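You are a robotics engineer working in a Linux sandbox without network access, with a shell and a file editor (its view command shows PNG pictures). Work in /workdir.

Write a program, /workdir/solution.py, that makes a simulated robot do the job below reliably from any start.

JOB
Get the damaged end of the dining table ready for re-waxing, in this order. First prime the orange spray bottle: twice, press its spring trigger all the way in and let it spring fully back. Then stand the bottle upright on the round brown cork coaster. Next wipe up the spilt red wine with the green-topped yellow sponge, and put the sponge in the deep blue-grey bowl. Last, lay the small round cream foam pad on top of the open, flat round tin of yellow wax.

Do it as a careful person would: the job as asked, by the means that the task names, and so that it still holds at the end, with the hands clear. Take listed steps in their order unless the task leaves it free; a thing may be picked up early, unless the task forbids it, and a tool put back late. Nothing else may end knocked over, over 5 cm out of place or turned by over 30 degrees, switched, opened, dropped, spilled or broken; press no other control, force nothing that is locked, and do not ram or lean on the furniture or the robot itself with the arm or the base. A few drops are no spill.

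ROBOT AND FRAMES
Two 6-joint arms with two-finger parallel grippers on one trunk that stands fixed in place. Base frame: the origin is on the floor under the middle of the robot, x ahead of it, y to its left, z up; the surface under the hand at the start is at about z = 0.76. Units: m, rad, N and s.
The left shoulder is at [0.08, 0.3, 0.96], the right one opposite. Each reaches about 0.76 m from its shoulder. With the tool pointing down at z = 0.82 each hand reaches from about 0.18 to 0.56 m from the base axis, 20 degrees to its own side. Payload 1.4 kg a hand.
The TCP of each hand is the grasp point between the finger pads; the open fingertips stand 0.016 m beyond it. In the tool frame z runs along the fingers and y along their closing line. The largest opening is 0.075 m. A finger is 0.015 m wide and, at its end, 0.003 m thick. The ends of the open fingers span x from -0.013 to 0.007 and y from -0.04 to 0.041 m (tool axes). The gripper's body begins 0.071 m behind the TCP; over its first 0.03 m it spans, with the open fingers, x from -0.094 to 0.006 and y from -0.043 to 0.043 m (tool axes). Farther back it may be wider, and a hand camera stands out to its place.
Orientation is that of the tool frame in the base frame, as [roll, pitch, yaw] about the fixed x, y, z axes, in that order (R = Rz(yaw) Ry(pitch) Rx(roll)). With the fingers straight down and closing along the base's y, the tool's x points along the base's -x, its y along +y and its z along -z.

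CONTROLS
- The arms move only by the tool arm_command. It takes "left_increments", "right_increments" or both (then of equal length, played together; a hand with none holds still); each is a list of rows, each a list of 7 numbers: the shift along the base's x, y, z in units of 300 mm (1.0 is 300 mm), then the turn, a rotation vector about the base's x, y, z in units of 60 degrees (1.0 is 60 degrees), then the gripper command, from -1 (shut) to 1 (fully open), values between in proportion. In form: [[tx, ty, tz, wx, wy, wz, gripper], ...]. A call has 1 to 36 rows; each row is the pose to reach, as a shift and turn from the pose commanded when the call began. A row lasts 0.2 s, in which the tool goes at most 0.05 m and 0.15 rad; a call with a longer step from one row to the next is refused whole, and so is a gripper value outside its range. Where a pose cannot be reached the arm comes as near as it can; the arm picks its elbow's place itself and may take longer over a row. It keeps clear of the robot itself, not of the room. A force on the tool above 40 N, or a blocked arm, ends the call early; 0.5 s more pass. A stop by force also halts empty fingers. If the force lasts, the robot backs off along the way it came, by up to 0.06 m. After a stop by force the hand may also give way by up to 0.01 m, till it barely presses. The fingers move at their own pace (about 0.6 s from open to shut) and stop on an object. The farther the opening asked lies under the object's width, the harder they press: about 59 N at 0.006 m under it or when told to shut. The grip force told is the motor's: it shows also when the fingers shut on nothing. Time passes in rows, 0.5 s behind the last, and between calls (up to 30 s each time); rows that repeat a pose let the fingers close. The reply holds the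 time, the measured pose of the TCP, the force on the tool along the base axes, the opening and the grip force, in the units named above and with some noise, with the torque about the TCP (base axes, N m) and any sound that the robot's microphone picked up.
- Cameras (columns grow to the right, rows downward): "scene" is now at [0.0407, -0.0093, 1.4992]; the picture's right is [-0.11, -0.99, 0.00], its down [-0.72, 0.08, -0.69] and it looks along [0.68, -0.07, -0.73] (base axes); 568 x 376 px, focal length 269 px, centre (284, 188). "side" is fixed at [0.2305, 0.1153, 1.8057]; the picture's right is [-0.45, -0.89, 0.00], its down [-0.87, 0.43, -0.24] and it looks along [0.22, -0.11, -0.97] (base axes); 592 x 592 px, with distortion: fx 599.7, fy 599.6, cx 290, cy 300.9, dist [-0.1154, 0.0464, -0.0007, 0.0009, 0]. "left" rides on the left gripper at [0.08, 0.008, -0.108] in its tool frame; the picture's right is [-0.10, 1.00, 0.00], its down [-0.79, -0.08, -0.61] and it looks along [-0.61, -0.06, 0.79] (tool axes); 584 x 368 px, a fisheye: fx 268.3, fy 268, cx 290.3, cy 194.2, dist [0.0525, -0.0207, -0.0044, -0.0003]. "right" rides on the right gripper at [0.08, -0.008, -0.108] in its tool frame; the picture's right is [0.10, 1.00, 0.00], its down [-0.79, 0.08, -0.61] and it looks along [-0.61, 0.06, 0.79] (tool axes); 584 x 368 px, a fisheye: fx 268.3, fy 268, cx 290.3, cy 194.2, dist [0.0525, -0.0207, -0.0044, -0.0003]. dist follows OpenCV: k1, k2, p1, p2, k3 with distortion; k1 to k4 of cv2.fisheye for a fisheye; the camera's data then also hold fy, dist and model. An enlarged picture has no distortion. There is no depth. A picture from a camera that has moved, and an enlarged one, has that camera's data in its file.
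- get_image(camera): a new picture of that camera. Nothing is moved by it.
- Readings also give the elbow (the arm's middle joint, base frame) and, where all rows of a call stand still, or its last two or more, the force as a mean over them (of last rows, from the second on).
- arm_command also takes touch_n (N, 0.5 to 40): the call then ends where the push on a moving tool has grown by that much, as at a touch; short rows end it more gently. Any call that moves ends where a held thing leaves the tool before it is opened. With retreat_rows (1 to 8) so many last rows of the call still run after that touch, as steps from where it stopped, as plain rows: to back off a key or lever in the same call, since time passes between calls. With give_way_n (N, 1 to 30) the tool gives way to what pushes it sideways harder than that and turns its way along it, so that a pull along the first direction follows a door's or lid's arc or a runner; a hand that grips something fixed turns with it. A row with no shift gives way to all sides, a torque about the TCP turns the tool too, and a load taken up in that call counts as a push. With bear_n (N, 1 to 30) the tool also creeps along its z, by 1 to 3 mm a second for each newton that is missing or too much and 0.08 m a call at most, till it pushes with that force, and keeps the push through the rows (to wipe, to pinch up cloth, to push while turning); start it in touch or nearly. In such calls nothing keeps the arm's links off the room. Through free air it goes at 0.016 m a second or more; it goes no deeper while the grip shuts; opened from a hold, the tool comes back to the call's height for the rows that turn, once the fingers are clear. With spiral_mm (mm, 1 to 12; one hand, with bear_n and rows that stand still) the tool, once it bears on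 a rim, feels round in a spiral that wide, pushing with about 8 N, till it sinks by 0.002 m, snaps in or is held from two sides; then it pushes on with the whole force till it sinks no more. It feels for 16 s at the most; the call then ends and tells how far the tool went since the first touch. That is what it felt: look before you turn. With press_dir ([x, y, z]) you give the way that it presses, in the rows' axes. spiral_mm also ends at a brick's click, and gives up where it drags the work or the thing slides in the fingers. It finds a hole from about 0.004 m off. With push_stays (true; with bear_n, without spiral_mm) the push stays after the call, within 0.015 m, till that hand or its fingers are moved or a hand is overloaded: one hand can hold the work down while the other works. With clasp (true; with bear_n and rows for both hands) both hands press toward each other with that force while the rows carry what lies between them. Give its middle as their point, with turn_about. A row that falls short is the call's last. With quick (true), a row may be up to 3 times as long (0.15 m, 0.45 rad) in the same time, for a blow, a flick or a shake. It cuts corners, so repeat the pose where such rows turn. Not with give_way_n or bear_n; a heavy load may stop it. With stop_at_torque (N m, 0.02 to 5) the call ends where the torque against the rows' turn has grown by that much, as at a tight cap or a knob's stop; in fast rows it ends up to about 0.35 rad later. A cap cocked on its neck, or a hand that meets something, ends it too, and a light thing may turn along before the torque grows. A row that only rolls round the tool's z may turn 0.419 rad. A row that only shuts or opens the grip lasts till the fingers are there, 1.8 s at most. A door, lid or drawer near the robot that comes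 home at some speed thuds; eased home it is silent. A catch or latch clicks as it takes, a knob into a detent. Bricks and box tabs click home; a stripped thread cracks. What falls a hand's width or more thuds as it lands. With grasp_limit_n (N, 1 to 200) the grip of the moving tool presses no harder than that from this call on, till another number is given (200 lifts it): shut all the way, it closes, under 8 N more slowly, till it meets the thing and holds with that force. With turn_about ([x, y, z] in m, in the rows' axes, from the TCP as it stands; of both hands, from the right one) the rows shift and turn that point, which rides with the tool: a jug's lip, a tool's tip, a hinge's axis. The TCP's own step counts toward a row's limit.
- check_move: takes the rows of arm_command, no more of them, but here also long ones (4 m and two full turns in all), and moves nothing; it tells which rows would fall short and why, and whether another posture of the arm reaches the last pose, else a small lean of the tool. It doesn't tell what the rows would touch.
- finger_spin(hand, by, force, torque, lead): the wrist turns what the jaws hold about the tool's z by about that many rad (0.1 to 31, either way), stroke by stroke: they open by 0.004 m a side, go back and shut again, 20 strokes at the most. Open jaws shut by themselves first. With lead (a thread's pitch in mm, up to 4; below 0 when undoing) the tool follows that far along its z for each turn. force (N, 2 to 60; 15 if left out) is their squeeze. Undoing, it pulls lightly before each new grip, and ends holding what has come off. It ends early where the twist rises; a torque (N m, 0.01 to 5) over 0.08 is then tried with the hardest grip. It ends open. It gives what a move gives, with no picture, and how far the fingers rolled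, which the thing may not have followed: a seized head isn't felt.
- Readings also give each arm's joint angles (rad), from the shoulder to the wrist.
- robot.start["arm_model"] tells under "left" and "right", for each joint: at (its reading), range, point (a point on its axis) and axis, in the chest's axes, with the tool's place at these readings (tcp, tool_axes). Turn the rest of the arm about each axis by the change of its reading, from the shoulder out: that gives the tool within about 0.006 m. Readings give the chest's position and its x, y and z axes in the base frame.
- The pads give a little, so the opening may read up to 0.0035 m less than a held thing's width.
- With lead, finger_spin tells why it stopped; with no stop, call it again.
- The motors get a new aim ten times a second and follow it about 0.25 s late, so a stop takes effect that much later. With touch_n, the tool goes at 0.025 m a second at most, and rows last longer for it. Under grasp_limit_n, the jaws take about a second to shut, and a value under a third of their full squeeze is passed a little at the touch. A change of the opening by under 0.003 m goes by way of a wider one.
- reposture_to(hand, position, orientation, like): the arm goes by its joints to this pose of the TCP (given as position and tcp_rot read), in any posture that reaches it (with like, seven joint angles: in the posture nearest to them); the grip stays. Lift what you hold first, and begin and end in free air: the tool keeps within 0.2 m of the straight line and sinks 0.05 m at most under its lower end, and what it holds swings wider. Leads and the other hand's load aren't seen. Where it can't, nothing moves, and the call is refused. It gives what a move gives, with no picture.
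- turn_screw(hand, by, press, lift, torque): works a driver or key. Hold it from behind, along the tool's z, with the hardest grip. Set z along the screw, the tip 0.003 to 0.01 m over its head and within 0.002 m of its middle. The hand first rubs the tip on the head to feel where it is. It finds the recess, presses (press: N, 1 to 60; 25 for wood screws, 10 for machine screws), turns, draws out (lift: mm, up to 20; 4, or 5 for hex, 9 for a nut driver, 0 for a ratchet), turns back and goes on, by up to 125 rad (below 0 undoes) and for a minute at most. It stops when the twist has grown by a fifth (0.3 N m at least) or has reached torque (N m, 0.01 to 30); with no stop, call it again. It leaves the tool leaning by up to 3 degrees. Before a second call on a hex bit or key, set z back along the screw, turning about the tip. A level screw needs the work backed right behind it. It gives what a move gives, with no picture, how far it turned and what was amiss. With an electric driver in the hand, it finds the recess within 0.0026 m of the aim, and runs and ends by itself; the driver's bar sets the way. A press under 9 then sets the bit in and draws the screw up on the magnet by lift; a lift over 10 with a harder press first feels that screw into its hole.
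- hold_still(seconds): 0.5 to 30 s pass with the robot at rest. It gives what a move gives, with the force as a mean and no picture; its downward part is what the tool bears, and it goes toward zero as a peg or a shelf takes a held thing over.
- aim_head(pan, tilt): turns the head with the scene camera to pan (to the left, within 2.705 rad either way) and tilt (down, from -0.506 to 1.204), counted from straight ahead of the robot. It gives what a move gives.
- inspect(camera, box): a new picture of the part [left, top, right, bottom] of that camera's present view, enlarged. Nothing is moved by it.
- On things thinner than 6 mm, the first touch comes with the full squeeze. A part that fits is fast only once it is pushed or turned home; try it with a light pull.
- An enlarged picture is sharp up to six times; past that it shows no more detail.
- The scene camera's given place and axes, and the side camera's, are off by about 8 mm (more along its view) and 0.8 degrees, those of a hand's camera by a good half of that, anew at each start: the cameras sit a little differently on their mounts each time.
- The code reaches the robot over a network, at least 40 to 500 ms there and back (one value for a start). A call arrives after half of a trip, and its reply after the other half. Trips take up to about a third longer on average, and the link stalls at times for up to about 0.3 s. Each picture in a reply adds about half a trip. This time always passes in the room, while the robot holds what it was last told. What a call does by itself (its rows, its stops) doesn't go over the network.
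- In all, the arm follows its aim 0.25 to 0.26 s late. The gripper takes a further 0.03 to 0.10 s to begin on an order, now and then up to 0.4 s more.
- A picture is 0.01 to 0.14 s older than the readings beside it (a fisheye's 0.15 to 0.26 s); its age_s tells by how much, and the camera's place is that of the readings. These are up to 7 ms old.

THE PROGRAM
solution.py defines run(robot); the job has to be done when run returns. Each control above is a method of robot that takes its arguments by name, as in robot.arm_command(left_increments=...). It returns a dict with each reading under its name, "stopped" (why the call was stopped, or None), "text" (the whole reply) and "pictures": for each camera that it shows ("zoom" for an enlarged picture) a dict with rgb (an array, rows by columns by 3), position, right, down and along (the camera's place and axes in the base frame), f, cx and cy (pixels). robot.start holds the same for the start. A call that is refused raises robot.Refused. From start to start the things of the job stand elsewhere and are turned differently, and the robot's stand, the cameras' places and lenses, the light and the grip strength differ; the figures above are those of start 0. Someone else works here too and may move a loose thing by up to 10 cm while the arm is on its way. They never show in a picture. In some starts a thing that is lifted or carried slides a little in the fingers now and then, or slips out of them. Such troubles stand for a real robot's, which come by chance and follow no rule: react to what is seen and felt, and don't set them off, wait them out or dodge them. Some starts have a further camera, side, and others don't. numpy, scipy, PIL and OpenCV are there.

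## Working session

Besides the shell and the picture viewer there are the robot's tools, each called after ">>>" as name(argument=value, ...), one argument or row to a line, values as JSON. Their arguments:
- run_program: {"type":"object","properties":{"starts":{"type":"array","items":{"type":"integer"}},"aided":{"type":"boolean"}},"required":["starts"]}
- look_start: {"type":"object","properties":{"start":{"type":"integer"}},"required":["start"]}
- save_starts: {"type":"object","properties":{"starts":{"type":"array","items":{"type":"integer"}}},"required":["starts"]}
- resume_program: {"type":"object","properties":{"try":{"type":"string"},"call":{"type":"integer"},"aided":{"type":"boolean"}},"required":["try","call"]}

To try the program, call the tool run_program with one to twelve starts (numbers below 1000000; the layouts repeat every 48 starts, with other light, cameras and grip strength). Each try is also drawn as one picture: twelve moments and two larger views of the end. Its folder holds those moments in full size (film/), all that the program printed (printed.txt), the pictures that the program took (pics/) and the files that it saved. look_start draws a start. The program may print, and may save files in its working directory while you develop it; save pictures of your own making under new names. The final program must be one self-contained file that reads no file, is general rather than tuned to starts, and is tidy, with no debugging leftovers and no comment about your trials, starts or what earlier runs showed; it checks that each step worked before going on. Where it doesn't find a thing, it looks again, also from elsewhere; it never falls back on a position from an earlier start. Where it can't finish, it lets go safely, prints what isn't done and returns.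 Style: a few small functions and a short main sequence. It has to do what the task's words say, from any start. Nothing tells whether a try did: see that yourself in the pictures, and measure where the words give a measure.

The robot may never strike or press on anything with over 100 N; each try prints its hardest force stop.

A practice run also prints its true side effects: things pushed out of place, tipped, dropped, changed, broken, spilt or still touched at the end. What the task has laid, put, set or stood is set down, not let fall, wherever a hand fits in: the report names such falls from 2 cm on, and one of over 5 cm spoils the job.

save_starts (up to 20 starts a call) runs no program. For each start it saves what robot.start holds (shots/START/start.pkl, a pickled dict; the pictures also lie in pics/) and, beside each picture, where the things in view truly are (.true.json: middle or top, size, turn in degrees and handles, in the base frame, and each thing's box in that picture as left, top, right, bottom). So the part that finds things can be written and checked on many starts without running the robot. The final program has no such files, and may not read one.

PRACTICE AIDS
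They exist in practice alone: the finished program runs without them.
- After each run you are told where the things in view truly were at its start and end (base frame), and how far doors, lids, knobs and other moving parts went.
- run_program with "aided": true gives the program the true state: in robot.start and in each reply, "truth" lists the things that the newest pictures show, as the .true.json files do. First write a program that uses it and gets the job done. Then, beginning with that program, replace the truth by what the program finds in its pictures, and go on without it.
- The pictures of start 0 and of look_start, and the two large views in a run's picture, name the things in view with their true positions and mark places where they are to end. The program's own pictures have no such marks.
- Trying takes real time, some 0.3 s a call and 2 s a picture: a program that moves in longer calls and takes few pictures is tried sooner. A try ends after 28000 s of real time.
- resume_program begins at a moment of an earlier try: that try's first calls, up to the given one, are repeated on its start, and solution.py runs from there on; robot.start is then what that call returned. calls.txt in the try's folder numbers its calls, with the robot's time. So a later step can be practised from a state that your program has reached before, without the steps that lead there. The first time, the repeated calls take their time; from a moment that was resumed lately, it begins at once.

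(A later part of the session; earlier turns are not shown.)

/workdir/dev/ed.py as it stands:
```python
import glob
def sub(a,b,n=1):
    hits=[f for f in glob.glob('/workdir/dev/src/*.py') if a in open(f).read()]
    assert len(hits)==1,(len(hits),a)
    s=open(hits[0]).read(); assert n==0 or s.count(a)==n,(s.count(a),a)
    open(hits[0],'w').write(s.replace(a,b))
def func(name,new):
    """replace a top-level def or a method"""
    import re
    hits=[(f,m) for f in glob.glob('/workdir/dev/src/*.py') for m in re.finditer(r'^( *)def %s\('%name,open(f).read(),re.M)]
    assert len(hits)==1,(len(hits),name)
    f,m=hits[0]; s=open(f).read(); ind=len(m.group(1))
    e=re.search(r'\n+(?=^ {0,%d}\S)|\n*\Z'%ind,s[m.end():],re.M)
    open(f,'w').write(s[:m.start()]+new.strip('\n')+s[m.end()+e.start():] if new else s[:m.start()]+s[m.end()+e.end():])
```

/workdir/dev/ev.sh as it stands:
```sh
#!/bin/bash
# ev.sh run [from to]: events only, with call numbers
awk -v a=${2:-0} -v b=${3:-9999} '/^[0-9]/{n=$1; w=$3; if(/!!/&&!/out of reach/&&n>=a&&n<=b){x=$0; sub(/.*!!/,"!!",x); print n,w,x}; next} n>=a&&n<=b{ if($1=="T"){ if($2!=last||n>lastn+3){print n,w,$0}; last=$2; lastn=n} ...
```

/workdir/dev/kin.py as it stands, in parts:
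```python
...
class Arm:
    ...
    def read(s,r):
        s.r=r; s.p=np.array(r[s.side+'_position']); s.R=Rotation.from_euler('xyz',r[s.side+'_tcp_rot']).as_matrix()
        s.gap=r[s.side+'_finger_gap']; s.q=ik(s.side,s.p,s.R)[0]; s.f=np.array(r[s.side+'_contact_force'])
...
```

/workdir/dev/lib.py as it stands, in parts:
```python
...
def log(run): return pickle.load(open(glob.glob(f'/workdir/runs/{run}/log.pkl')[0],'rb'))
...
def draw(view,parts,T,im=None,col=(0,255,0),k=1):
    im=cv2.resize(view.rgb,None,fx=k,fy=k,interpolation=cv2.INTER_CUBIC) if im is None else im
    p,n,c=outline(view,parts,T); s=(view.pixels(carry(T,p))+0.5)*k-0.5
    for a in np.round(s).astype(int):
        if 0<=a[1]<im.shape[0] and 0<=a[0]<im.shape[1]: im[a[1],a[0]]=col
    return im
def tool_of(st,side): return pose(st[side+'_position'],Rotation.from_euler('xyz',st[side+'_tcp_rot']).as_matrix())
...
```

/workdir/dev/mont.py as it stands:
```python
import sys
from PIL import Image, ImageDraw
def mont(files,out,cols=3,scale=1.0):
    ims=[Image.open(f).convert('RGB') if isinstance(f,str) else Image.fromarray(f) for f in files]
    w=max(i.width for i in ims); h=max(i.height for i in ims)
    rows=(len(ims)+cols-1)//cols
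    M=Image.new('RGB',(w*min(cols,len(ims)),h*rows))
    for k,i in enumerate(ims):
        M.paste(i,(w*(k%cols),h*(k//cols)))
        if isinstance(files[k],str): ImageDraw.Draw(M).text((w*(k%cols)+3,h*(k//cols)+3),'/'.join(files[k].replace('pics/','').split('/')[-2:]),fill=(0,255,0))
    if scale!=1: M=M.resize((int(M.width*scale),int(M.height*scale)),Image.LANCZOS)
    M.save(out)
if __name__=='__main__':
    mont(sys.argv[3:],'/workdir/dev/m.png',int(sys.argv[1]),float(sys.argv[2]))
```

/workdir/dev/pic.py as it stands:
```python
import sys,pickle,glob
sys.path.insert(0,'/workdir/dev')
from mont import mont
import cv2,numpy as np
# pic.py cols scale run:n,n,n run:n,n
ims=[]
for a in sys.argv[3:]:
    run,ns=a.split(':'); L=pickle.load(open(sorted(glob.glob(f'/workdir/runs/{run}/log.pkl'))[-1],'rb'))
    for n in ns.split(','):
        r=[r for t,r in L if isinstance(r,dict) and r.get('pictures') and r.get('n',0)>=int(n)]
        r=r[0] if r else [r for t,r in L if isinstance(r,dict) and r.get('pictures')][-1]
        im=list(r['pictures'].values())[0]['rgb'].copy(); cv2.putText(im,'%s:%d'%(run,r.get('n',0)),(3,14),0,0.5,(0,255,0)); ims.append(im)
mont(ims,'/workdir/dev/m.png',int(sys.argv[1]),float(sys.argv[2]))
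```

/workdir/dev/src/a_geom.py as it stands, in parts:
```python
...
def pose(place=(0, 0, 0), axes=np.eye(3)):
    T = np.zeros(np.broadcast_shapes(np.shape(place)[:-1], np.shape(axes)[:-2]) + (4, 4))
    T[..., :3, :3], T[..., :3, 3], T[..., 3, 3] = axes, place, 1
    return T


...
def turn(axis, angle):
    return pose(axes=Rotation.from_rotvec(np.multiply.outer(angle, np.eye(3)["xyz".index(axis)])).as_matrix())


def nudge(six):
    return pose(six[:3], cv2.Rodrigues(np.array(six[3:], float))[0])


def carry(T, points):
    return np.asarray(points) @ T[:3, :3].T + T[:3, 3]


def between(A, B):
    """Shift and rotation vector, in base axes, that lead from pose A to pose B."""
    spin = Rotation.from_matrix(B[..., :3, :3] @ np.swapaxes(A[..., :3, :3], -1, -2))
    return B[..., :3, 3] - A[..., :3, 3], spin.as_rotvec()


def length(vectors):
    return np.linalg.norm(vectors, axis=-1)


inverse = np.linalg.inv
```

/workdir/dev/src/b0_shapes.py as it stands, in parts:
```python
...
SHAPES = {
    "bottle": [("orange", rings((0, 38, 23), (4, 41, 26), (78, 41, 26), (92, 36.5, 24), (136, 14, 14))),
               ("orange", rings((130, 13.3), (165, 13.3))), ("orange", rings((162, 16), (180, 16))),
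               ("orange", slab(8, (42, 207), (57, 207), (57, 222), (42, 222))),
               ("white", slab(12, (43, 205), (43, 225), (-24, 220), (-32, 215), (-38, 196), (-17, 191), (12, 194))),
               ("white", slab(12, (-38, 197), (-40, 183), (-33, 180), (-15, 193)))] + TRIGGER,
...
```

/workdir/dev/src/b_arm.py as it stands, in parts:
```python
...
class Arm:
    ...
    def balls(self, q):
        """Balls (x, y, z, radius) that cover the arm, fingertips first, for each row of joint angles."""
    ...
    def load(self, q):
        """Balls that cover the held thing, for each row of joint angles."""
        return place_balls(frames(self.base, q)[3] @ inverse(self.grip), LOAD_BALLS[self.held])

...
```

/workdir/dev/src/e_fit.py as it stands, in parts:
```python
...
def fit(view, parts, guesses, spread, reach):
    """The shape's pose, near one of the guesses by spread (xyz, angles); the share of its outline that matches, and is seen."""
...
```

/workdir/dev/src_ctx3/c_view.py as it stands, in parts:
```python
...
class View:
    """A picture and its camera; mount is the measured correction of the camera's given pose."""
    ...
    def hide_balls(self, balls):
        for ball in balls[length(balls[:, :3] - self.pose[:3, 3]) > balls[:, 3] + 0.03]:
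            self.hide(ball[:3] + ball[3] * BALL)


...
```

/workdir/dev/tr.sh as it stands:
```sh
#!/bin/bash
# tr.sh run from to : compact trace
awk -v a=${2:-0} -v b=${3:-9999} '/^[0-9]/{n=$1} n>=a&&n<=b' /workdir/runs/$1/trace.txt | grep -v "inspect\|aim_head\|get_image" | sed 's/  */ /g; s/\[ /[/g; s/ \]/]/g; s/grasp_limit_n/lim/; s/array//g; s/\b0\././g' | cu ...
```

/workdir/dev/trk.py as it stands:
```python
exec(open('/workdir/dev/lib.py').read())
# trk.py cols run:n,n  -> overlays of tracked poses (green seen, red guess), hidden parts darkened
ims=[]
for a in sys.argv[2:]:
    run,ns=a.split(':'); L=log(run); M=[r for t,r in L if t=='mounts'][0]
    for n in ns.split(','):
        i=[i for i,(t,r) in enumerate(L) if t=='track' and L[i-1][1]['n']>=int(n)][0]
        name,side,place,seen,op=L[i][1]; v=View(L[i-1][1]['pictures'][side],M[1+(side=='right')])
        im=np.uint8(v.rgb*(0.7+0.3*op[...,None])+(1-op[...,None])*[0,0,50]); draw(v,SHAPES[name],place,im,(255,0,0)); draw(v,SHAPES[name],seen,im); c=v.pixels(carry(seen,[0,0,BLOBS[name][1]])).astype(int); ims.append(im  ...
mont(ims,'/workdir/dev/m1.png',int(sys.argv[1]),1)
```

>>> run_program(
  starts=[101,144,145,147,151,152,153,154,155,157],
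  aided=true,
)

```text
start 101: the program ran to its end; ended at 377 s after 237 calls; force stops 0; side effects: none; picture: runs/016_start101/film.png
truly, at the start (base frame, m): small spray bottle trigger middle [0.436, 0.208, 0.94], turned to -0.0 degrees (shut 0.0, open 20.0); small spray bottle middle [0.456, 0.185, 0.872], turned -51.0 degrees; coaster top [0.719, 0.219, 0.766], turned -121.0 degrees; sponge middle [0.499, -0.095, 0.776]; slop bowl middle [0.478, -0.247, 0.803], turned 97.0 degrees; round foam wax pad middle [0.742, -0.141, 0.772]; furniture wax tin middle [0.679, 0.027, 0.771], turned -147.0 degrees; wax tin lid middle [0.53, -0.42, 0.764], turned 180.0 degrees; pepper mill middle [0.695, -0.22, 0.85], turned -180.0 degrees; butter dish lid middle [0.715, -0.4, 0.796], turned -90.0 degrees; butter dish middle [0.715, -0.4, 0.768], turned -90.0 degrees; coaster middle [0.719, 0.219, 0.763], turned -121.0 degrees; salt shaker middle [0.755, -0.24, 0.804], turned -180.0 degrees
truly, at the end (base frame, m): small spray bottle trigger middle [0.685, 0.242, 0.946], turned to -0.0 degrees (shut 0.0, open 20.0); small spray bottle middle [0.712, 0.226, 0.878], turned -31.0 degrees; coaster top [0.719, 0.219, 0.766], turned -121.0 degrees; sponge middle [0.48, -0.251, 0.796]; slop bowl middle [0.478, -0.247, 0.803], turned 97.0 degrees; round foam wax pad middle [0.683, 0.031, 0.792]; furniture wax tin middle [0.678, 0.027, 0.771], turned -145.0 degrees
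truly, parts that move: small spray bottle trigger turns from 0 (shut) to 20 (open) degrees: -0 at the start, -0 to 20 on the way, -0 at the end; remote off button slides from 0 (shut) to 2 (open) mm: -0 at the start, -0 to -0 on the way, -0 at the end; remote dim button slides from 0 (shut) to 2 (open) mm: -0 at the start, -0 to -0 on the way, -0 at the end
Trying to stand the bottle on the coaster: the bottle is not held well
The job is done.

start 144: the program ran to its end; ended at 349 s after 213 calls; force stops 0; side effects: sponge was laid on the spill, not wiped over it; picture: runs/016_start144/film.png
truly, at the start (base frame, m): small spray bottle trigger middle [0.501, 0.241, 0.94], turned to -0.0 degrees (shut 0.0, open 20.0); small spray bottle middle [0.49, 0.212, 0.872], turned -111.0 degrees; coaster top [0.619, 0.26, 0.766], turned -125.0 degrees; sponge middle [0.458, -0.098, 0.776]; slop bowl middle [0.447, -0.268, 0.803], turned -91.0 degrees; round foam wax pad middle [0.706, -0.13, 0.772]; furniture wax tin middle [0.695, 0.097, 0.771], turned -106.0 degrees; wax tin lid middle [0.48, -0.42, 0.764], turned 180.0 degrees; pepper mill middle [0.645, -0.22, 0.85], turned -180.0 degrees; butter dish lid middle [0.665, -0.4, 0.796], turned -90.0 degrees; butter dish middle [0.665, -0.4, 0.768], turned -90.0 degrees; salt shaker middle [0.705, -0.24, 0.804], turned -180.0 degrees; coaster middle [0.619, 0.26, 0.763], turned -125.0 degrees; remote off button middle [0.8, -0.358, 0.77], slid to -0.0 (shut 0.0, open 0.002); remote dim button middle [0.8, -0.381, 0.77], slid to -0.0 (shut 0.0, open 0.002); candle remote middle [0.8, -0.38, 0.764], turned -180.0 degrees
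truly, at the end (base frame, m): small spray bottle trigger middle [0.528, 0.248, 0.94], turned to -0.0 degrees (shut 0.0, open 20.0); small spray bottle middle [0.508, 0.224, 0.872], turned -130.0 degrees; coaster top [0.619, 0.26, 0.766], turned -125.0 degrees; sponge middle [0.458, -0.098, 0.776]; slop bowl middle [0.447, -0.268, 0.803], turned -91.0 degrees; round foam wax pad middle [0.706, -0.13, 0.772]; furniture wax tin middle [0.695, 0.097, 0.771], turned -106.0 degrees
truly, parts that move: small spray bottle trigger turns from 0 (shut) to 20 (open) degrees: -0 at the start, -0 to 20 on the way, -0 at the end; remote off button slides from 0 (shut) to 2 (open) mm: -0 at the start, -0 to -0 on the way, -0 at the end; remote dim button slides from 0 (shut) to 2 (open) mm: -0 at the start, -0 to -0 on the way, -0 at the end; remote on button slides from 0 (shut) to 2 (open) mm: -0 at the start, -0 to -0 on the way, -0 at the end
Trying to prime the bottle: the trigger did not go all the way in
Trying to stand the bottle on the coaster: the bottle is no longer where it was seen
Trying to stand the bottle on the coaster: the bottle is no longer where it was seen
Trying to stand the bottle on the coaster: the bottle is no longer where it was seen
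Trying to stand the bottle on the coaster: the bottle is no longer where it was seen
Trying to stand the bottle on the coaster: the bottle is no longer where it was seen
Not done: stand the bottle on the coaster; find the spill; wipe up the wine; put the sponge in the bowl; lay the pad on the tin; leave the bottle standing on the coaster

start 145: the program ran to its end; ended at 215 s after 119 calls; force stops 0; side effects: spray trigger was pressed out of turn; sponge was laid on the spill, not wiped over it; picture: runs/016_start145/film.png
truly, at the start (base frame, m): small spray bottle trigger middle [0.368, -0.003, 0.94], turned to -0.0 degrees (shut 0.0, open 20.0); small spray bottle middle [0.394, -0.018, 0.872], turned -30.0 degrees; coaster top [0.586, 0.108, 0.766], turned -110.0 degrees; sponge middle [0.623, -0.035, 0.776]; slop bowl middle [0.655, -0.277, 0.803], turned -37.0 degrees; round foam wax pad middle [0.688, 0.028, 0.772]; furniture wax tin middle [0.752, 0.141, 0.771], turned -143.0 degrees; water jug middle [0.672, 0.332, 0.865], turned 65.0 degrees; coaster middle [0.586, 0.108, 0.763], turned -110.0 degrees
truly, at the end (base frame, m): small spray bottle trigger middle [0.349, -0.002, 0.94], turned to -0.0 degrees (shut 0.0, open 20.0); small spray bottle middle [0.378, -0.012, 0.872], turned -19.0 degrees; coaster top [0.586, 0.108, 0.766], turned -110.0 degrees; sponge middle [0.623, -0.035, 0.776]; slop bowl middle [0.655, -0.277, 0.803], turned -37.0 degrees; round foam wax pad middle [0.688, 0.028, 0.772]; furniture wax tin middle [0.752, 0.141, 0.771], turned -143.0 degrees
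truly, parts that move: small spray bottle trigger turns from 0 (shut) to 20 (open) degrees: -0 at the start, -0 to -0 on the way, -0 at the end
Trying to prime the bottle: the bottle is no longer where it was seen
Trying to prime the bottle: the bottle is no longer where it was seen
Trying to prime the bottle: the bottle is no longer where it was seen
Trying to prime the bottle: the bottle is no longer where it was seen
Trying to prime the bottle: the trigger did not go all the way in
Not done: prime the bottle; stand the bottle on the coaster; find the spill; wipe up the wine; put the sponge in the bowl; lay the pad on the tin; leave the bottle standing on the coaster

start 147: the program ran to its end; ended at 393 s after 219 calls; force stops 0; side effects: sponge was laid on the spill, not wiped over it; picture: runs/016_start147/film.png
truly, at the start (base frame, m): small spray bottle trigger middle [0.425, 0.254, 0.94], turned to -0.0 degrees (shut 0.0, open 20.0); small spray bottle middle [0.425, 0.284, 0.872], turned 91.0 degrees; coaster top [0.629, 0.29, 0.766], turned -148.0 degrees; sponge middle [0.551, -0.011, 0.776]; slop bowl middle [0.448, -0.197, 0.803], turned 124.0 degrees; round foam wax pad middle [0.68, 0.027, 0.772]; furniture wax tin middle [0.758, 0.143, 0.771], turned 5.0 degrees; wax tin lid middle [0.48, -0.37, 0.764], turned 180.0 degrees; pepper mill middle [0.645, -0.17, 0.85], turned -180.0 degrees; butter dish lid middle [0.665, -0.35, 0.796], turned -90.0 degrees; butter dish middle [0.665, -0.35, 0.768], turned -90.0 degrees; salt shaker middle [0.705, -0.19, 0.804], turned -180.0 degrees; coaster middle [0.629, 0.29, 0.763], turned -148.0 degrees; candle remote middle [0.8, -0.33, 0.764], turned -180.0 degrees; soup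 spoon middle [0.79, -0.09, 0.769], turned -88.0 degrees
truly, at the end (base frame, m): small spray bottle trigger middle [0.666, 0.281, 0.946], turned to -0.0 degrees (shut 0.0, open 20.0); small spray bottle middle [0.637, 0.289, 0.878], turned 164.0 degrees; coaster top [0.629, 0.29, 0.766], turned -148.0 degrees; sponge middle [0.551, -0.011, 0.776]; slop bowl middle [0.448, -0.197, 0.803], turned 124.0 degrees; round foam wax pad middle [0.68, 0.027, 0.772]; furniture wax tin middle [0.758, 0.143, 0.771], turned 5.0 degrees
truly, parts that move: small spray bottle trigger turns from 0 (shut) to 20 (open) degrees: -0 at the start, -0 to 20 on the way, -0 at the end
Trying to prime the bottle: the trigger did not go all the way in
Trying to wipe up the wine: the sponge is no longer where it was seen
Trying to wipe up the wine: the sponge is no longer where it was seen
Trying to wipe up the wine: the sponge is no longer where it was seen
Trying to wipe up the wine: the sponge is no longer where it was seen
Trying to wipe up the wine: the sponge is no longer where it was seen
Not done: wipe up the wine; put the sponge in the bowl; lay the pad on the tin; leave the bottle standing on the coaster

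start 151: the program ran to its end; ended at 228 s after 99 calls; force stops 0; side effects: sponge was laid on the spill, not wiped over it; picture: runs/016_start151/film.png
truly, at the start (base frame, m): small spray bottle trigger middle [0.426, 0.258, 0.94], turned to -0.0 degrees (shut 0.0, open 20.0); small spray bottle middle [0.43, 0.227, 0.872], turned -83.0 degrees; coaster top [0.672, 0.25, 0.766], turned -84.0 degrees; sponge middle [0.577, -0.042, 0.776]; slop bowl middle [0.422, -0.25, 0.803], turned 11.0 degrees; round foam wax pad middle [0.699, -0.093, 0.772]; furniture wax tin middle [0.694, 0.009, 0.771], turned -180.0 degrees; wax tin lid middle [0.48, -0.42, 0.764], turned 180.0 degrees; pepper mill middle [0.645, -0.22, 0.85], turned -180.0 degrees; butter dish lid middle [0.665, -0.4, 0.796], turned -90.0 degrees; butter dish middle [0.665, -0.4, 0.768], turned -90.0 degrees; salt shaker middle [0.705, -0.24, 0.804], turned -180.0 degrees; coaster middle [0.672, 0.25, 0.763], turned -84.0 degrees; remote off button middle [0.8, -0.358, 0.77], slid to -0.0 (shut 0.0, open 0.002); remote dim button middle [0.8, -0.381, 0.77], slid to -0.0 (shut 0.0, open 0.002); candle remote middle [0.8, -0.38, 0.764], turned -180.0 degrees
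truly, at the end (base frame, m): small spray bottle trigger middle [0.426, 0.258, 0.94], turned to -0.0 degrees (shut 0.0, open 20.0); small spray bottle middle [0.43, 0.227, 0.872], turned -83.0 degrees; coaster top [0.672, 0.25, 0.766], turned -84.0 degrees; sponge middle [0.577, -0.042, 0.776]; slop bowl middle [0.422, -0.25, 0.803], turned 11.0 degrees; round foam wax pad middle [0.699, -0.093, 0.772]; furniture wax tin middle [0.694, 0.009, 0.771], turned -180.0 degrees
truly, parts that move: small spray bottle trigger turns from 0 (shut) to 20 (open) degrees: -0 at the start, -0 to -0 on the way, -0 at the end; remote off button slides from 0 (shut) to 2 (open) mm: -0 at the start, -0 to -0 on the way, -0 at the end; remote dim button slides from 0 (shut) to 2 (open) mm: -0 at the start, -0 to -0 on the way, -0 at the end; remote on button slides from 0 (shut) to 2 (open) mm: -0 at the start, -0 to -0 on the way, -0 at the end
Trying to prime the bottle: the bottle is no longer where it was seen
Trying to prime the bottle: the bottle is no longer where it was seen
Trying to prime the bottle: the bottle is no longer where it was seen
Trying to prime the bottle: the bottle is no longer where it was seen
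Trying to prime the bottle: the bottle is no longer where it was seen
Not done: prime the bottle; stand the bottle on the coaster; find the spill; wipe up the wine; put the sponge in the bowl; lay the pad on the tin; leave the bottle standing on the coaster

start 152: the program ran to its end; ended at 337 s after 202 calls; force stops 0; side effects: none; picture: runs/016_start152/film.png
truly, at the start (base frame, m): small spray bottle trigger middle [0.42, 0.267, 0.94], turned to -0.0 degrees (shut 0.0, open 20.0); small spray bottle middle [0.392, 0.255, 0.872], turned -157.0 degrees; coaster top [0.596, 0.197, 0.766], turned -44.0 degrees; sponge middle [0.436, -0.05, 0.776]; slop bowl middle [0.381, -0.247, 0.803], turned -15.0 degrees; round foam wax pad middle [0.659, -0.033, 0.772]; furniture wax tin middle [0.557, 0.056, 0.771], turned 93.0 degrees; wax tin lid middle [0.43, -0.42, 0.764], turned 180.0 degrees; coaster middle [0.596, 0.197, 0.763], turned -44.0 degrees; pepper mill middle [0.595, -0.22, 0.85], turned -180.0 degrees; butter dish lid middle [0.615, -0.4, 0.796], turned -90.0 degrees; butter dish middle [0.615, -0.4, 0.768], turned -90.0 degrees; salt shaker middle [0.655, -0.24, 0.804], turned -180.0 degrees; water jug middle [0.81, 0.26, 0.865], turned 20.0 degrees; candle remote middle [0.75, -0.38, 0.764], turned -180.0 degrees; soup spoon middle [0.74, -0.14, 0.769], turned -88.0 degrees
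truly, at the end (base frame, m): small spray bottle trigger middle [0.635, 0.219, 0.946], turned to -0.0 degrees (shut 0.0, open 20.0); small spray bottle middle [0.608, 0.204, 0.878], turned -151.0 degrees; coaster top [0.596, 0.197, 0.766], turned -44.0 degrees; sponge middle [0.391, -0.25, 0.798]; slop bowl middle [0.381, -0.247, 0.803], turned -15.0 degrees; round foam wax pad middle [0.558, 0.054, 0.792]; furniture wax tin middle [0.557, 0.056, 0.771], turned 93.0 degrees
truly, parts that move: small spray bottle trigger turns from 0 (shut) to 20 (open) degrees: -0 at the start, -0 to 20 on the way, -0 at the end; remote off button slides from 0 (shut) to 2 (open) mm: -0 at the start, -0 to -0 on the way, -0 at the end; remote dim button slides from 0 (shut) to 2 (open) mm: -0 at the start, -0 to -0 on the way, -0 at the end
The job is done.

start 153: the program ran to its end; ended at 422 s after 217 calls; force stops 0; side effects: none; picture: runs/016_start153/film.png
truly, at the start (base frame, m): small spray bottle trigger middle [0.392, 0.248, 0.94], turned to -0.0 degrees (shut 0.0, open 20.0); small spray bottle middle [0.423, 0.244, 0.872], turned -7.0 degrees; coaster top [0.581, 0.259, 0.766], turned -38.0 degrees; sponge middle [0.444, -0.094, 0.776]; slop bowl middle [0.429, -0.27, 0.803], turned -87.0 degrees; round foam wax pad middle [0.611, -0.131, 0.772]; furniture wax tin middle [0.57, 0.068, 0.771], turned -123.0 degrees; coaster middle [0.581, 0.259, 0.763], turned -38.0 degrees; wax tin lid middle [0.43, -0.42, 0.764], turned 180.0 degrees; pepper mill middle [0.595, -0.22, 0.85], turned -180.0 degrees; butter dish lid middle [0.615, -0.4, 0.796], turned -90.0 degrees; butter dish middle [0.615, -0.4, 0.768], turned -90.0 degrees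; salt shaker middle [0.655, -0.24, 0.804], turned -180.0 degrees; water jug middle [0.81, 0.26, 0.865], turned 20.0 degrees; candle remote middle [0.75, -0.38, 0.764], turned -180.0 degrees; soup spoon middle [0.74, -0.14, 0.769], turned -88.0 degrees
truly, at the end (base frame, m): small spray bottle trigger middle [0.54, 0.262, 0.946], turned to -0.0 degrees (shut 0.0, open 20.0); small spray bottle middle [0.57, 0.255, 0.878], turned -12.0 degrees; coaster top [0.581, 0.259, 0.766], turned -38.0 degrees; sponge middle [0.438, -0.274, 0.799]; slop bowl middle [0.429, -0.27, 0.803], turned -87.0 degrees; round foam wax pad middle [0.572, 0.071, 0.792]; furniture wax tin middle [0.569, 0.068, 0.771], turned -122.0 degrees
truly, parts that move: small spray bottle trigger turns from 0 (shut) to 20 (open) degrees: -0 at the start, -0 to 20 on the way, -0 at the end; remote off button slides from 0 (shut) to 2 (open) mm: -0 at the start, -0 to -0 on the way, -0 at the end
The job is done.

start 154: the program ran to its end; ended at 355 s after 221 calls; force stops 0; side effects: none; picture: runs/016_start154/film.png
truly, at the start (base frame, m): small spray bottle trigger middle [0.341, -0.001, 0.94], turned to -0.0 degrees (shut 0.0, open 20.0); small spray bottle middle [0.33, 0.028, 0.872], turned 110.0 degrees; coaster top [0.417, 0.17, 0.766], turned -83.0 degrees; sponge middle [0.528, -0.219, 0.776]; slop bowl middle [0.675, -0.327, 0.803], turned -39.0 degrees; round foam wax pad middle [0.636, -0.027, 0.772]; furniture wax tin middle [0.697, 0.131, 0.771], turned -60.0 degrees; coaster middle [0.417, 0.17, 0.763], turned -83.0 degrees; water jug middle [0.601, 0.332, 0.865], turned 65.0 degrees; pepper mill middle [0.788, -0.159, 0.85], turned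 -135.0 degrees; folded napkin middle [0.747, 0.513, 0.762], its own corners [[0.747, 0.655, 0.761], [0.742, 0.651, 0.762], [0.749, 0.646, 0.763], [0.752, 0.647, 0.764]], 26% lying open; soup bowl middle [0.827, 0.332, 0.783], turned -95.0 degrees; wax tin lid middle [0.813, -0.417, 0.764], turned -135.0 degrees
truly, at the end (base frame, m): small spray bottle trigger middle [0.416, 0.132, 0.946], turned to -0.0 degrees (shut 0.0, open 20.0); small spray bottle middle [0.408, 0.162, 0.878], turned 106.0 degrees; coaster top [0.417, 0.17, 0.766], turned -83.0 degrees; sponge middle [0.673, -0.331, 0.796]; slop bowl middle [0.673, -0.329, 0.803], turned -41.0 degrees; round foam wax pad middle [0.694, 0.133, 0.792]; furniture wax tin middle [0.695, 0.132, 0.771], turned -59.0 degrees
truly, parts that move: small spray bottle trigger turns from 0 (shut) to 20 (open) degrees: -0 at the start, -0 to 20 on the way, -0 at the end
The job is done.

start 155: the program ran to its end; ended at 363 s after 220 calls; force stops 0; side effects: none; picture: runs/016_start155/film.png
truly, at the start (base frame, m): small spray bottle trigger middle [0.491, 0.226, 0.94], turned to -0.0 degrees (shut 0.0, open 20.0); small spray bottle middle [0.46, 0.228, 0.872], turned 176.0 degrees; coaster top [0.596, 0.314, 0.766], turned -80.0 degrees; sponge middle [0.395, -0.016, 0.776]; slop bowl middle [0.418, -0.172, 0.803], turned -164.0 degrees; round foam wax pad middle [0.626, 0.001, 0.772]; furniture wax tin middle [0.732, 0.139, 0.771], turned -96.0 degrees; wax tin lid middle [0.43, -0.37, 0.764], turned 180.0 degrees; pepper mill middle [0.595, -0.17, 0.85], turned -180.0 degrees; butter dish lid middle [0.615, -0.35, 0.796], turned -90.0 degrees; butter dish middle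 [0.615, -0.35, 0.768], turned -90.0 degrees; salt shaker middle [0.655, -0.19, 0.804], turned -180.0 degrees; coaster middle [0.596, 0.314, 0.763], turned -80.0 degrees; remote off button middle [0.75, -0.308, 0.77], slid to -0.0 (shut 0.0, open 0.002); remote dim button middle [0.75, -0.331, 0.77], slid to -0.0 (shut 0.0, open 0.002); candle remote middle [0.75, -0.33, 0.764], turned -180.0 degrees
truly, at the end (base frame, m): small spray bottle trigger middle [0.633, 0.313, 0.946], turned to -0.0 degrees (shut 0.0, open 20.0); small spray bottle middle [0.603, 0.319, 0.878], turned 167.0 degrees; coaster top [0.596, 0.314, 0.766], turned -80.0 degrees; sponge middle [0.419, -0.173, 0.796]; slop bowl middle [0.418, -0.172, 0.803], turned -164.0 degrees; round foam wax pad middle [0.731, 0.14, 0.792]; furniture wax tin middle [0.732, 0.139, 0.771], turned -96.0 degrees
truly, parts that move: small spray bottle trigger turns from 0 (shut) to 20 (open) degrees: -0 at the start, -0 to 20 on the way, -0 at the end; remote off button slides from 0 (shut) to 2 (open) mm: -0 at the start, -0 to -0 on the way, -0 at the end; remote dim button slides from 0 (shut) to 2 (open) mm: -0 at the start, -0 to -0 on the way, -0 at the end
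The job is done.

start 157: the program ran to its end; ended at 460 s after 246 calls; force stops 0; side effects: none; picture: runs/016_start157/film.png
truly, at the start (base frame, m): small spray bottle trigger middle [0.403, 0.245, 0.94], turned to -0.0 degrees (shut 0.0, open 20.0); small spray bottle middle [0.415, 0.273, 0.872], turned 67.0 degrees; coaster top [0.564, 0.339, 0.766], turned 132.0 degrees; sponge middle [0.458, -0.032, 0.776]; slop bowl middle [0.469, -0.172, 0.803], turned 180.0 degrees; round foam wax pad middle [0.637, -0.073, 0.772]; furniture wax tin middle [0.656, 0.114, 0.771], turned 39.0 degrees; wax tin lid middle [0.43, -0.37, 0.764], turned 180.0 degrees; coaster middle [0.564, 0.339, 0.763], turned 132.0 degrees; butter dish lid middle [0.615, -0.35, 0.796], turned -90.0 degrees; pepper mill middle [0.595, -0.17, 0.85], turned -180.0 degrees; butter dish middle [0.615, -0.35, 0.768], turned -90.0 degrees; salt shaker middle [0.655, -0.19, 0.804], turned -180.0 degrees; water jug middle [0.81, 0.31, 0.865], turned 20.0 degrees; remote off button middle [0.75, -0.308, 0.77], slid to -0.0 (shut 0.0, open 0.002); remote dim button middle [0.75, -0.331, 0.77], slid to -0.0 (shut 0.0, open 0.002)
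truly, at the end (base frame, m): small spray bottle trigger middle [0.519, 0.34, 0.946], turned to -0.0 degrees (shut 0.0, open 20.0); small spray bottle middle [0.549, 0.339, 0.878], turned -2.0 degrees; sponge middle [0.481, -0.168, 0.8]; slop bowl middle [0.469, -0.172, 0.803], turned 180.0 degrees; round foam wax pad middle [0.651, 0.115, 0.792]; furniture wax tin middle [0.656, 0.114, 0.771], turned 39.0 degrees
truly, parts that move: small spray bottle trigger turns from 0 (shut) to 20 (open) degrees: -0 at the start, -0 to 20 on the way, -0 at the end; remote off button slides from 0 (shut) to 2 (open) mm: -0 at the start, -0 to -0 on the way, -0 at the end; remote dim button slides from 0 (shut) to 2 (open) mm: -0 at the start, -0 to -0 on the way, -0 at the end; remote on button slides from 0 (shut) to 2 (open) mm: -0 at the start, -0 to -0 on the way, -0 at the end
The job is done.
```

```bash
cd /workdir/dev; for r in 144 145 147 151; do grep "# fingers" ../runs/016_start$r/trace.txt | tr '\n' ' '; ./ev.sh 016_start$r | grep "# track\|# grip\|# press" | sed 's/\[\[.*//; s/# //; s/bottle//' | head -14 | tr '\n' ';'; echo; done
```

```text
   # fingers left [ 0.003 -0.002 -0.002] 0.908    # fingers right [-0.003  0.002  0.002] 0.846 40 grip  left 9 ;44 track  [.004 .001 .] .377 .688;47 track  [-.001 -.001 -.] .485 .51;51 press .037 True;55 press .039 False;67 grip  left 10 ;71 track  [.009 -. -.002] .553 .662;75 track  [-.001 -.001 -.] .584 .532;78 press .048 True;100 grip  left 27 ;104 track  [. . .] .0 .0;132 grip  left 27 ;136 track  [. . .] .0 .0;155 grip  left 27 ;
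   # fingers left [-0.001  0.001  0.007] 0.821    # fingers right [ 0.004  0.    -0.006] 0.836 43 grip  right 1 ;47 track  [.005 .001 -.002] .184 .635;55 grip  right 1 ;59 track  [.001 .009 -.001] .182 .661;67 grip  right 1 ;71 track  [-.003 .006 -.] .187 .648;80 grip  right 1 ;84 track  [-.002 .006 -.001] .22 .644;91 grip  left 5 ;96 track  [-. -.005 -.003] .72 1.0;103 track  [.001 . -.] .72 .966;107 press .033 True;111 press .033 False;
   # fingers left [ 0.001 -0.002  0.004] 0.902    # fingers right [-0.004  0.     0.002] 0.881 40 grip  right 2 ;45 track  [.001 .003 -.005] .38 .641;48 track  [-.002 .001 -.002] .315 .573;56 press .035 True;60 press .031 False;72 grip  right 2 ;77 track  [.01 .002 .] .512 .66;80 track  [. .001 .001] .461 .606;83 press .052 True;101 grip  left 27 ;105 track  [.001 -.002 -.002] .809 .743;110 track  [.001 -.003 .] .766 .742;139 grip sponge right 81 ;144 track sponge [.002 -.003 .001] .928 1.0;
   # fingers left [ 0.002 -0.002 -0.001] 0.916    # fingers right [ 0.004 -0.001 -0.004] 0.901 42 grip  right 11 ;47 track  [-.003 -.003 .006] .275 .59;54 grip  right 11 ;59 track  [-.002 -.002 .007] .288 .598;66 grip  right 11 ;71 track  [-.004 -.002 .005] .278 .587;78 grip  right 11 ;83 track  [-.002 -.002 .008] .275 .603;90 grip  right 11 ;95 track  [-.004 -.003 .005] .277 .587;
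```

```bash
cd /workdir/dev; ./ev.sh 016_start147 140 170 | grep "# track"; sed -i 's/im if name in ("bottle","bowl") else/im[:,100:484] if name in ("bottle","bowl","sponge") else/' trk.py; python3 trk.py 4 016_start144:47,104 016_start145:47,103 016_start147:48,147 016_start151:47
```

```text
144 # track sponge [.002 -.003 .001] .928 1.0
152 # track sponge [. . .] .0 .0
164 # track sponge [. -.002 .001] .853 1.0
168 # track sponge [. . .] .0 .0
```

View /workdir/dev/m1.png

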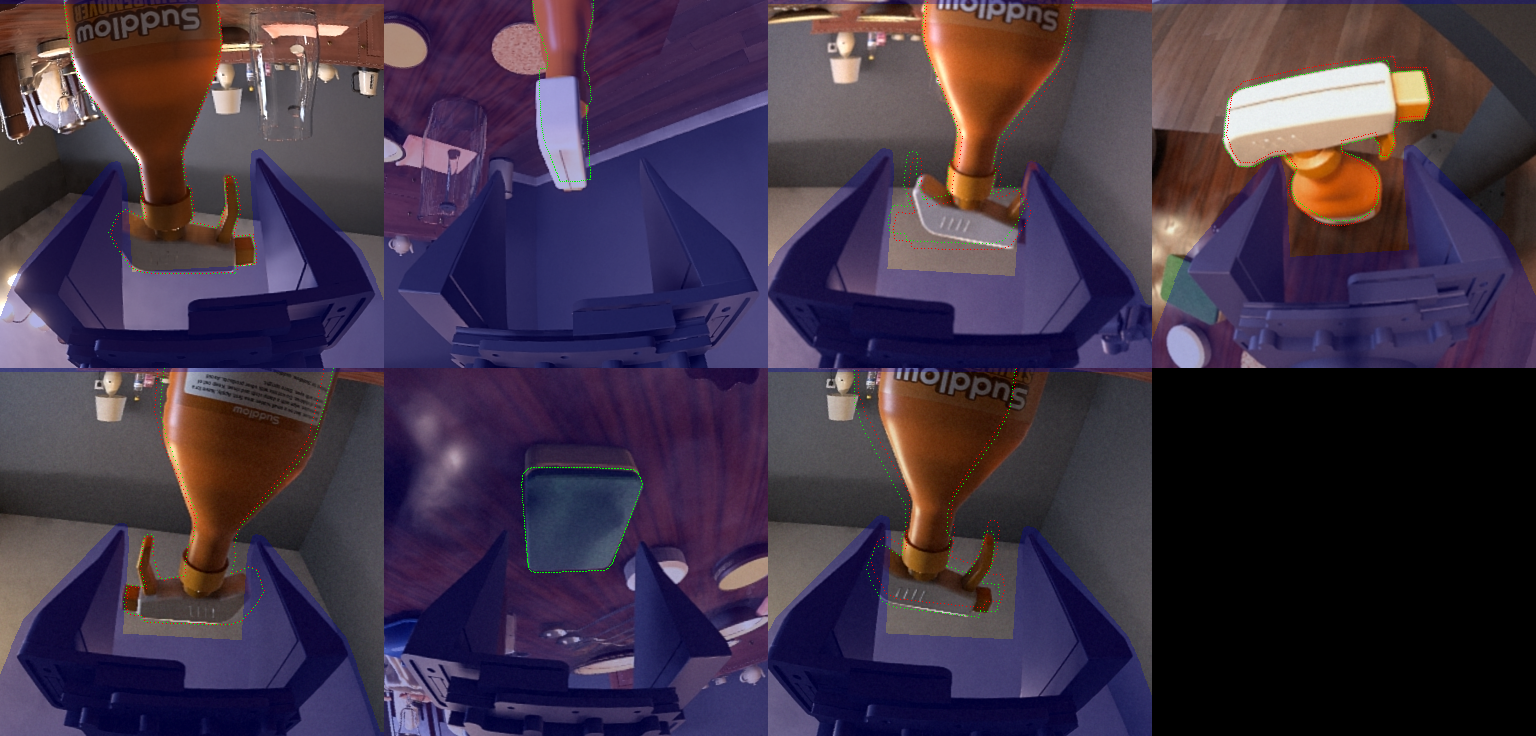

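```bash
cd /workdir/dev; ./tr.sh 016_start145 106 108 260 | grep -v "T bot" | sed 's/.*gap//' ; ./ev.sh 016_start145 103 112 | cut -d' ' -f1,3- | tr '\n' ';'; echo; ./ev.sh 016_start144 47 57| cut -d' ' -f1,3- | tr '\n' ';'; echo; ./ev.sh 016_start147 48 62| cut -d' ' -f1,3- | tr '\n' ';'; echo; grep -h "# press" ../runs/01[36]*/trace.txt | awk '{printf "%s ",$3}'; python3 pic.py 4 0.65 016_start144:51,55 016_start145:107,42 016_start147:56,60 016_start152:50 016_start153:50
```

```text
 .0329/17.9 lim=26 !! ['heard: click']
 .0327/21.5 lim=26
 # press .033 True
103 track bottle [.001 . -.] .72 .966;106 !! ['heard: click'];106 T bot [.378, -.013, .873] -19.0 0;107 press .033 True;111 press .033 False;
47 track bottle [-.001 -.001 -.] .485 .51;50 !! ['heard: click'];50 T bot [.502, .22, .872] -128.0 0;51 press .037 True;55 press .039 False;
48 track bottle [-.002 .001 -.002] .315 .573;55 !! stopped in row 1 (right hand): the held thing left the tool; the commanded pose is now the measured ;55 T bot [.43, .267, .872] 102.0 0;56 press .035 True;60 press .031 False;
0.049 0.048 0.041 0.029 0.045 0.043 0.045 0.044 0.048 0.048 0.045 0.046 0.049 0.048 0.037 0.039 0.048 0.033 0.033 0.035 0.031 0.052 0.048 0.047 0.05 0.05 0.042 0.042 0.051 0.049 0.041 0.04 
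```

View /workdir/dev/m.png

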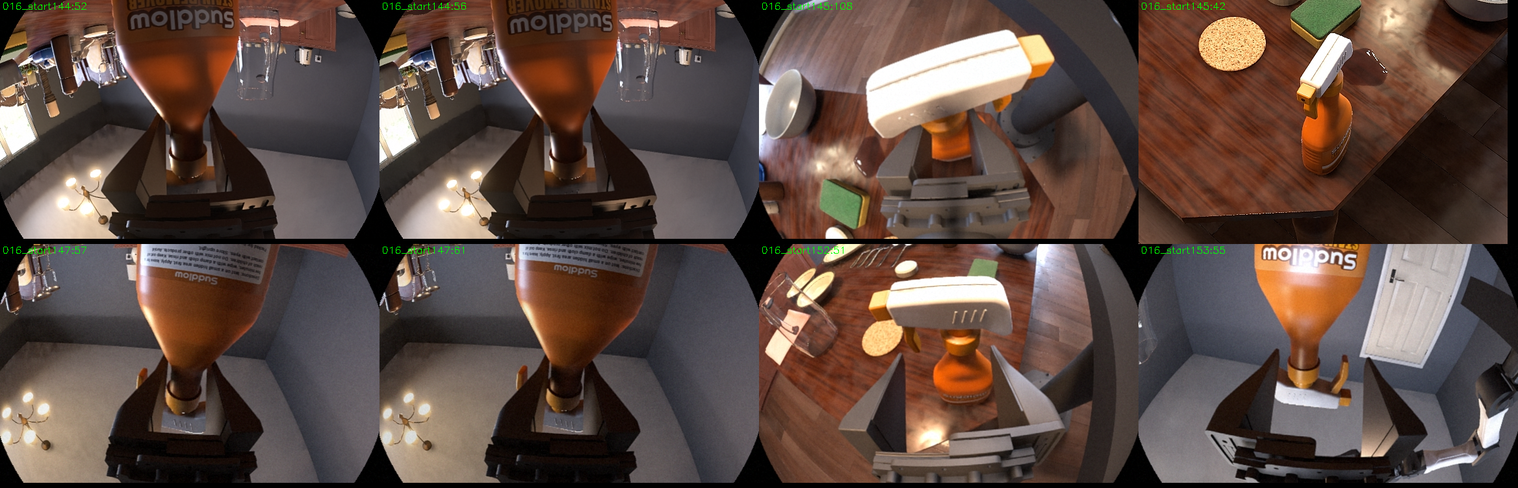

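```bash
cd /workdir/dev; cat > e1.py <<'EOF'
from ed import *
sub('''balls[length(balls[:, :3] - self.pose[:3, 3]) > balls[:, 3] + 0.03]''','''balls[carry(inverse(self.pose), balls[:, :3])[:, 2] > balls[:, 3]]''')
EOF
python3 e1.py; cat > btrk.py <<'EOF'
exec(open('lib.py').read())
import os
D=[]
for d in sorted(glob.glob('../runs/01[36]*')):
    run=os.path.basename(d); L=log(run); M=[r for t,r in L if t=='mounts'][0]; k=0
    for i,(t,r) in enumerate(L):
        if t=='track' and r[0]=='bottle' and 'prime_bottle' in L[i-1][1]['stack'] and k<2:
            k+=1; _,side,place,seen,op=r; D.append((run,L[i-1][1]['n'],L[i-1][1]['pictures'][side],M[1+(side=='right')],op,place,tool_of(L[i-1][1]['state'],side)))
pickle.dump(D,open('btrk.pkl','wb'))
EOF
python3 btrk.py; cat > t.py <<'EOF'
exec(open('lib.py').read())
ims=[]; last=None
for run,n,pic,m,op,place,T in pickle.load(open('btrk.pkl','rb')):
    v=View(pic,m); v.open=op; about=pose(carry(place,[0,0,.17]))
    G=[about@nudge(np.r_[0,0,0,r*v.pose[:3,2]])@inverse(about)@place for r in (0,-.1,.1,-.2,.2)]
    sp=[0.015, 0.015, 0.006, 0.05, 0.05, 0.05]
    S,mt,sh=fit(v,SHAPES['bottle'],G,sp,0.025)
    wrong=max(fit(v,SHAPES['bottle'],[g],sp,0.025)[1] for g in (pose(0.06*T[:3,1])@place,place@turn('z',np.pi)))
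    r=np.degrees(between(place,S)[1])@place[:3,:3]
    print(run[2:3]+run[9:] if run!=last else '','%.2f/%.2f'%(mt,wrong),np.round(r).astype(int),end=' ' if run!=last else '\n'); 
    if run!=last: im=v.rgb.copy(); draw(v,SHAPES['bottle'],S,im); cv2.putText(im,run[9:],(175,14),0,0.5,(0,255,0)); ims.append(im[:290,170:430])
    last=run
mont(ims,'m.png',8,0.8)
EOF
python3 t.py
```

```text
3101 0.76/0.56 [-1 -4  1]  0.80/0.61 [-1 -4  2]
3102 0.78/0.35 [ 1  4 -3]  0.81/0.33 [ 2  4 -1]
3126 0.54/0.44 [ 0  1 -1]  0.54/0.54 [ 1  1 -1]
3128 0.74/0.25 [-2  5  0]  0.68/0.26 [0 4 1]
3131 0.72/0.23 [ 3 -4  3]  0.76/0.36 [ 4 -4  1]
397 0.70/0.33 [ 2 -2  0]  0.76/0.43 [ 2 -2  0]
6101 0.76/0.59 [-1 -4  2]  0.77/0.63 [-1 -3  2]
6144 0.37/0.26 [-1  0  0]  0.48/0.37 [0 0 1]
6145 0.17/0.39 [ 0 -4 -3]  0.16/0.37 [ 0 -3 -2]
6147 0.39/0.25 [1 4 2]  0.30/0.24 [0 4 2]
6151 0.44/0.26 [ -1 -10   7]  0.41/0.24 [ -1 -10   7]
6152 0.87/0.38 [0 2 1]  0.86/0.35 [0 2 0]
6153 0.65/0.56 [ 0 -2  0]  0.67/0.59 [ 0 -2  0]
6154 0.69/0.27 [ 0  1 -1]  0.68/0.32 [0 0 0]
6155 0.73/0.73 [ 1 -1 -1]  0.70/0.74 [ 1 -1  0]
6157 0.82/0.62 [1 1 1]  0.80/0.69 [1 1 1]
```

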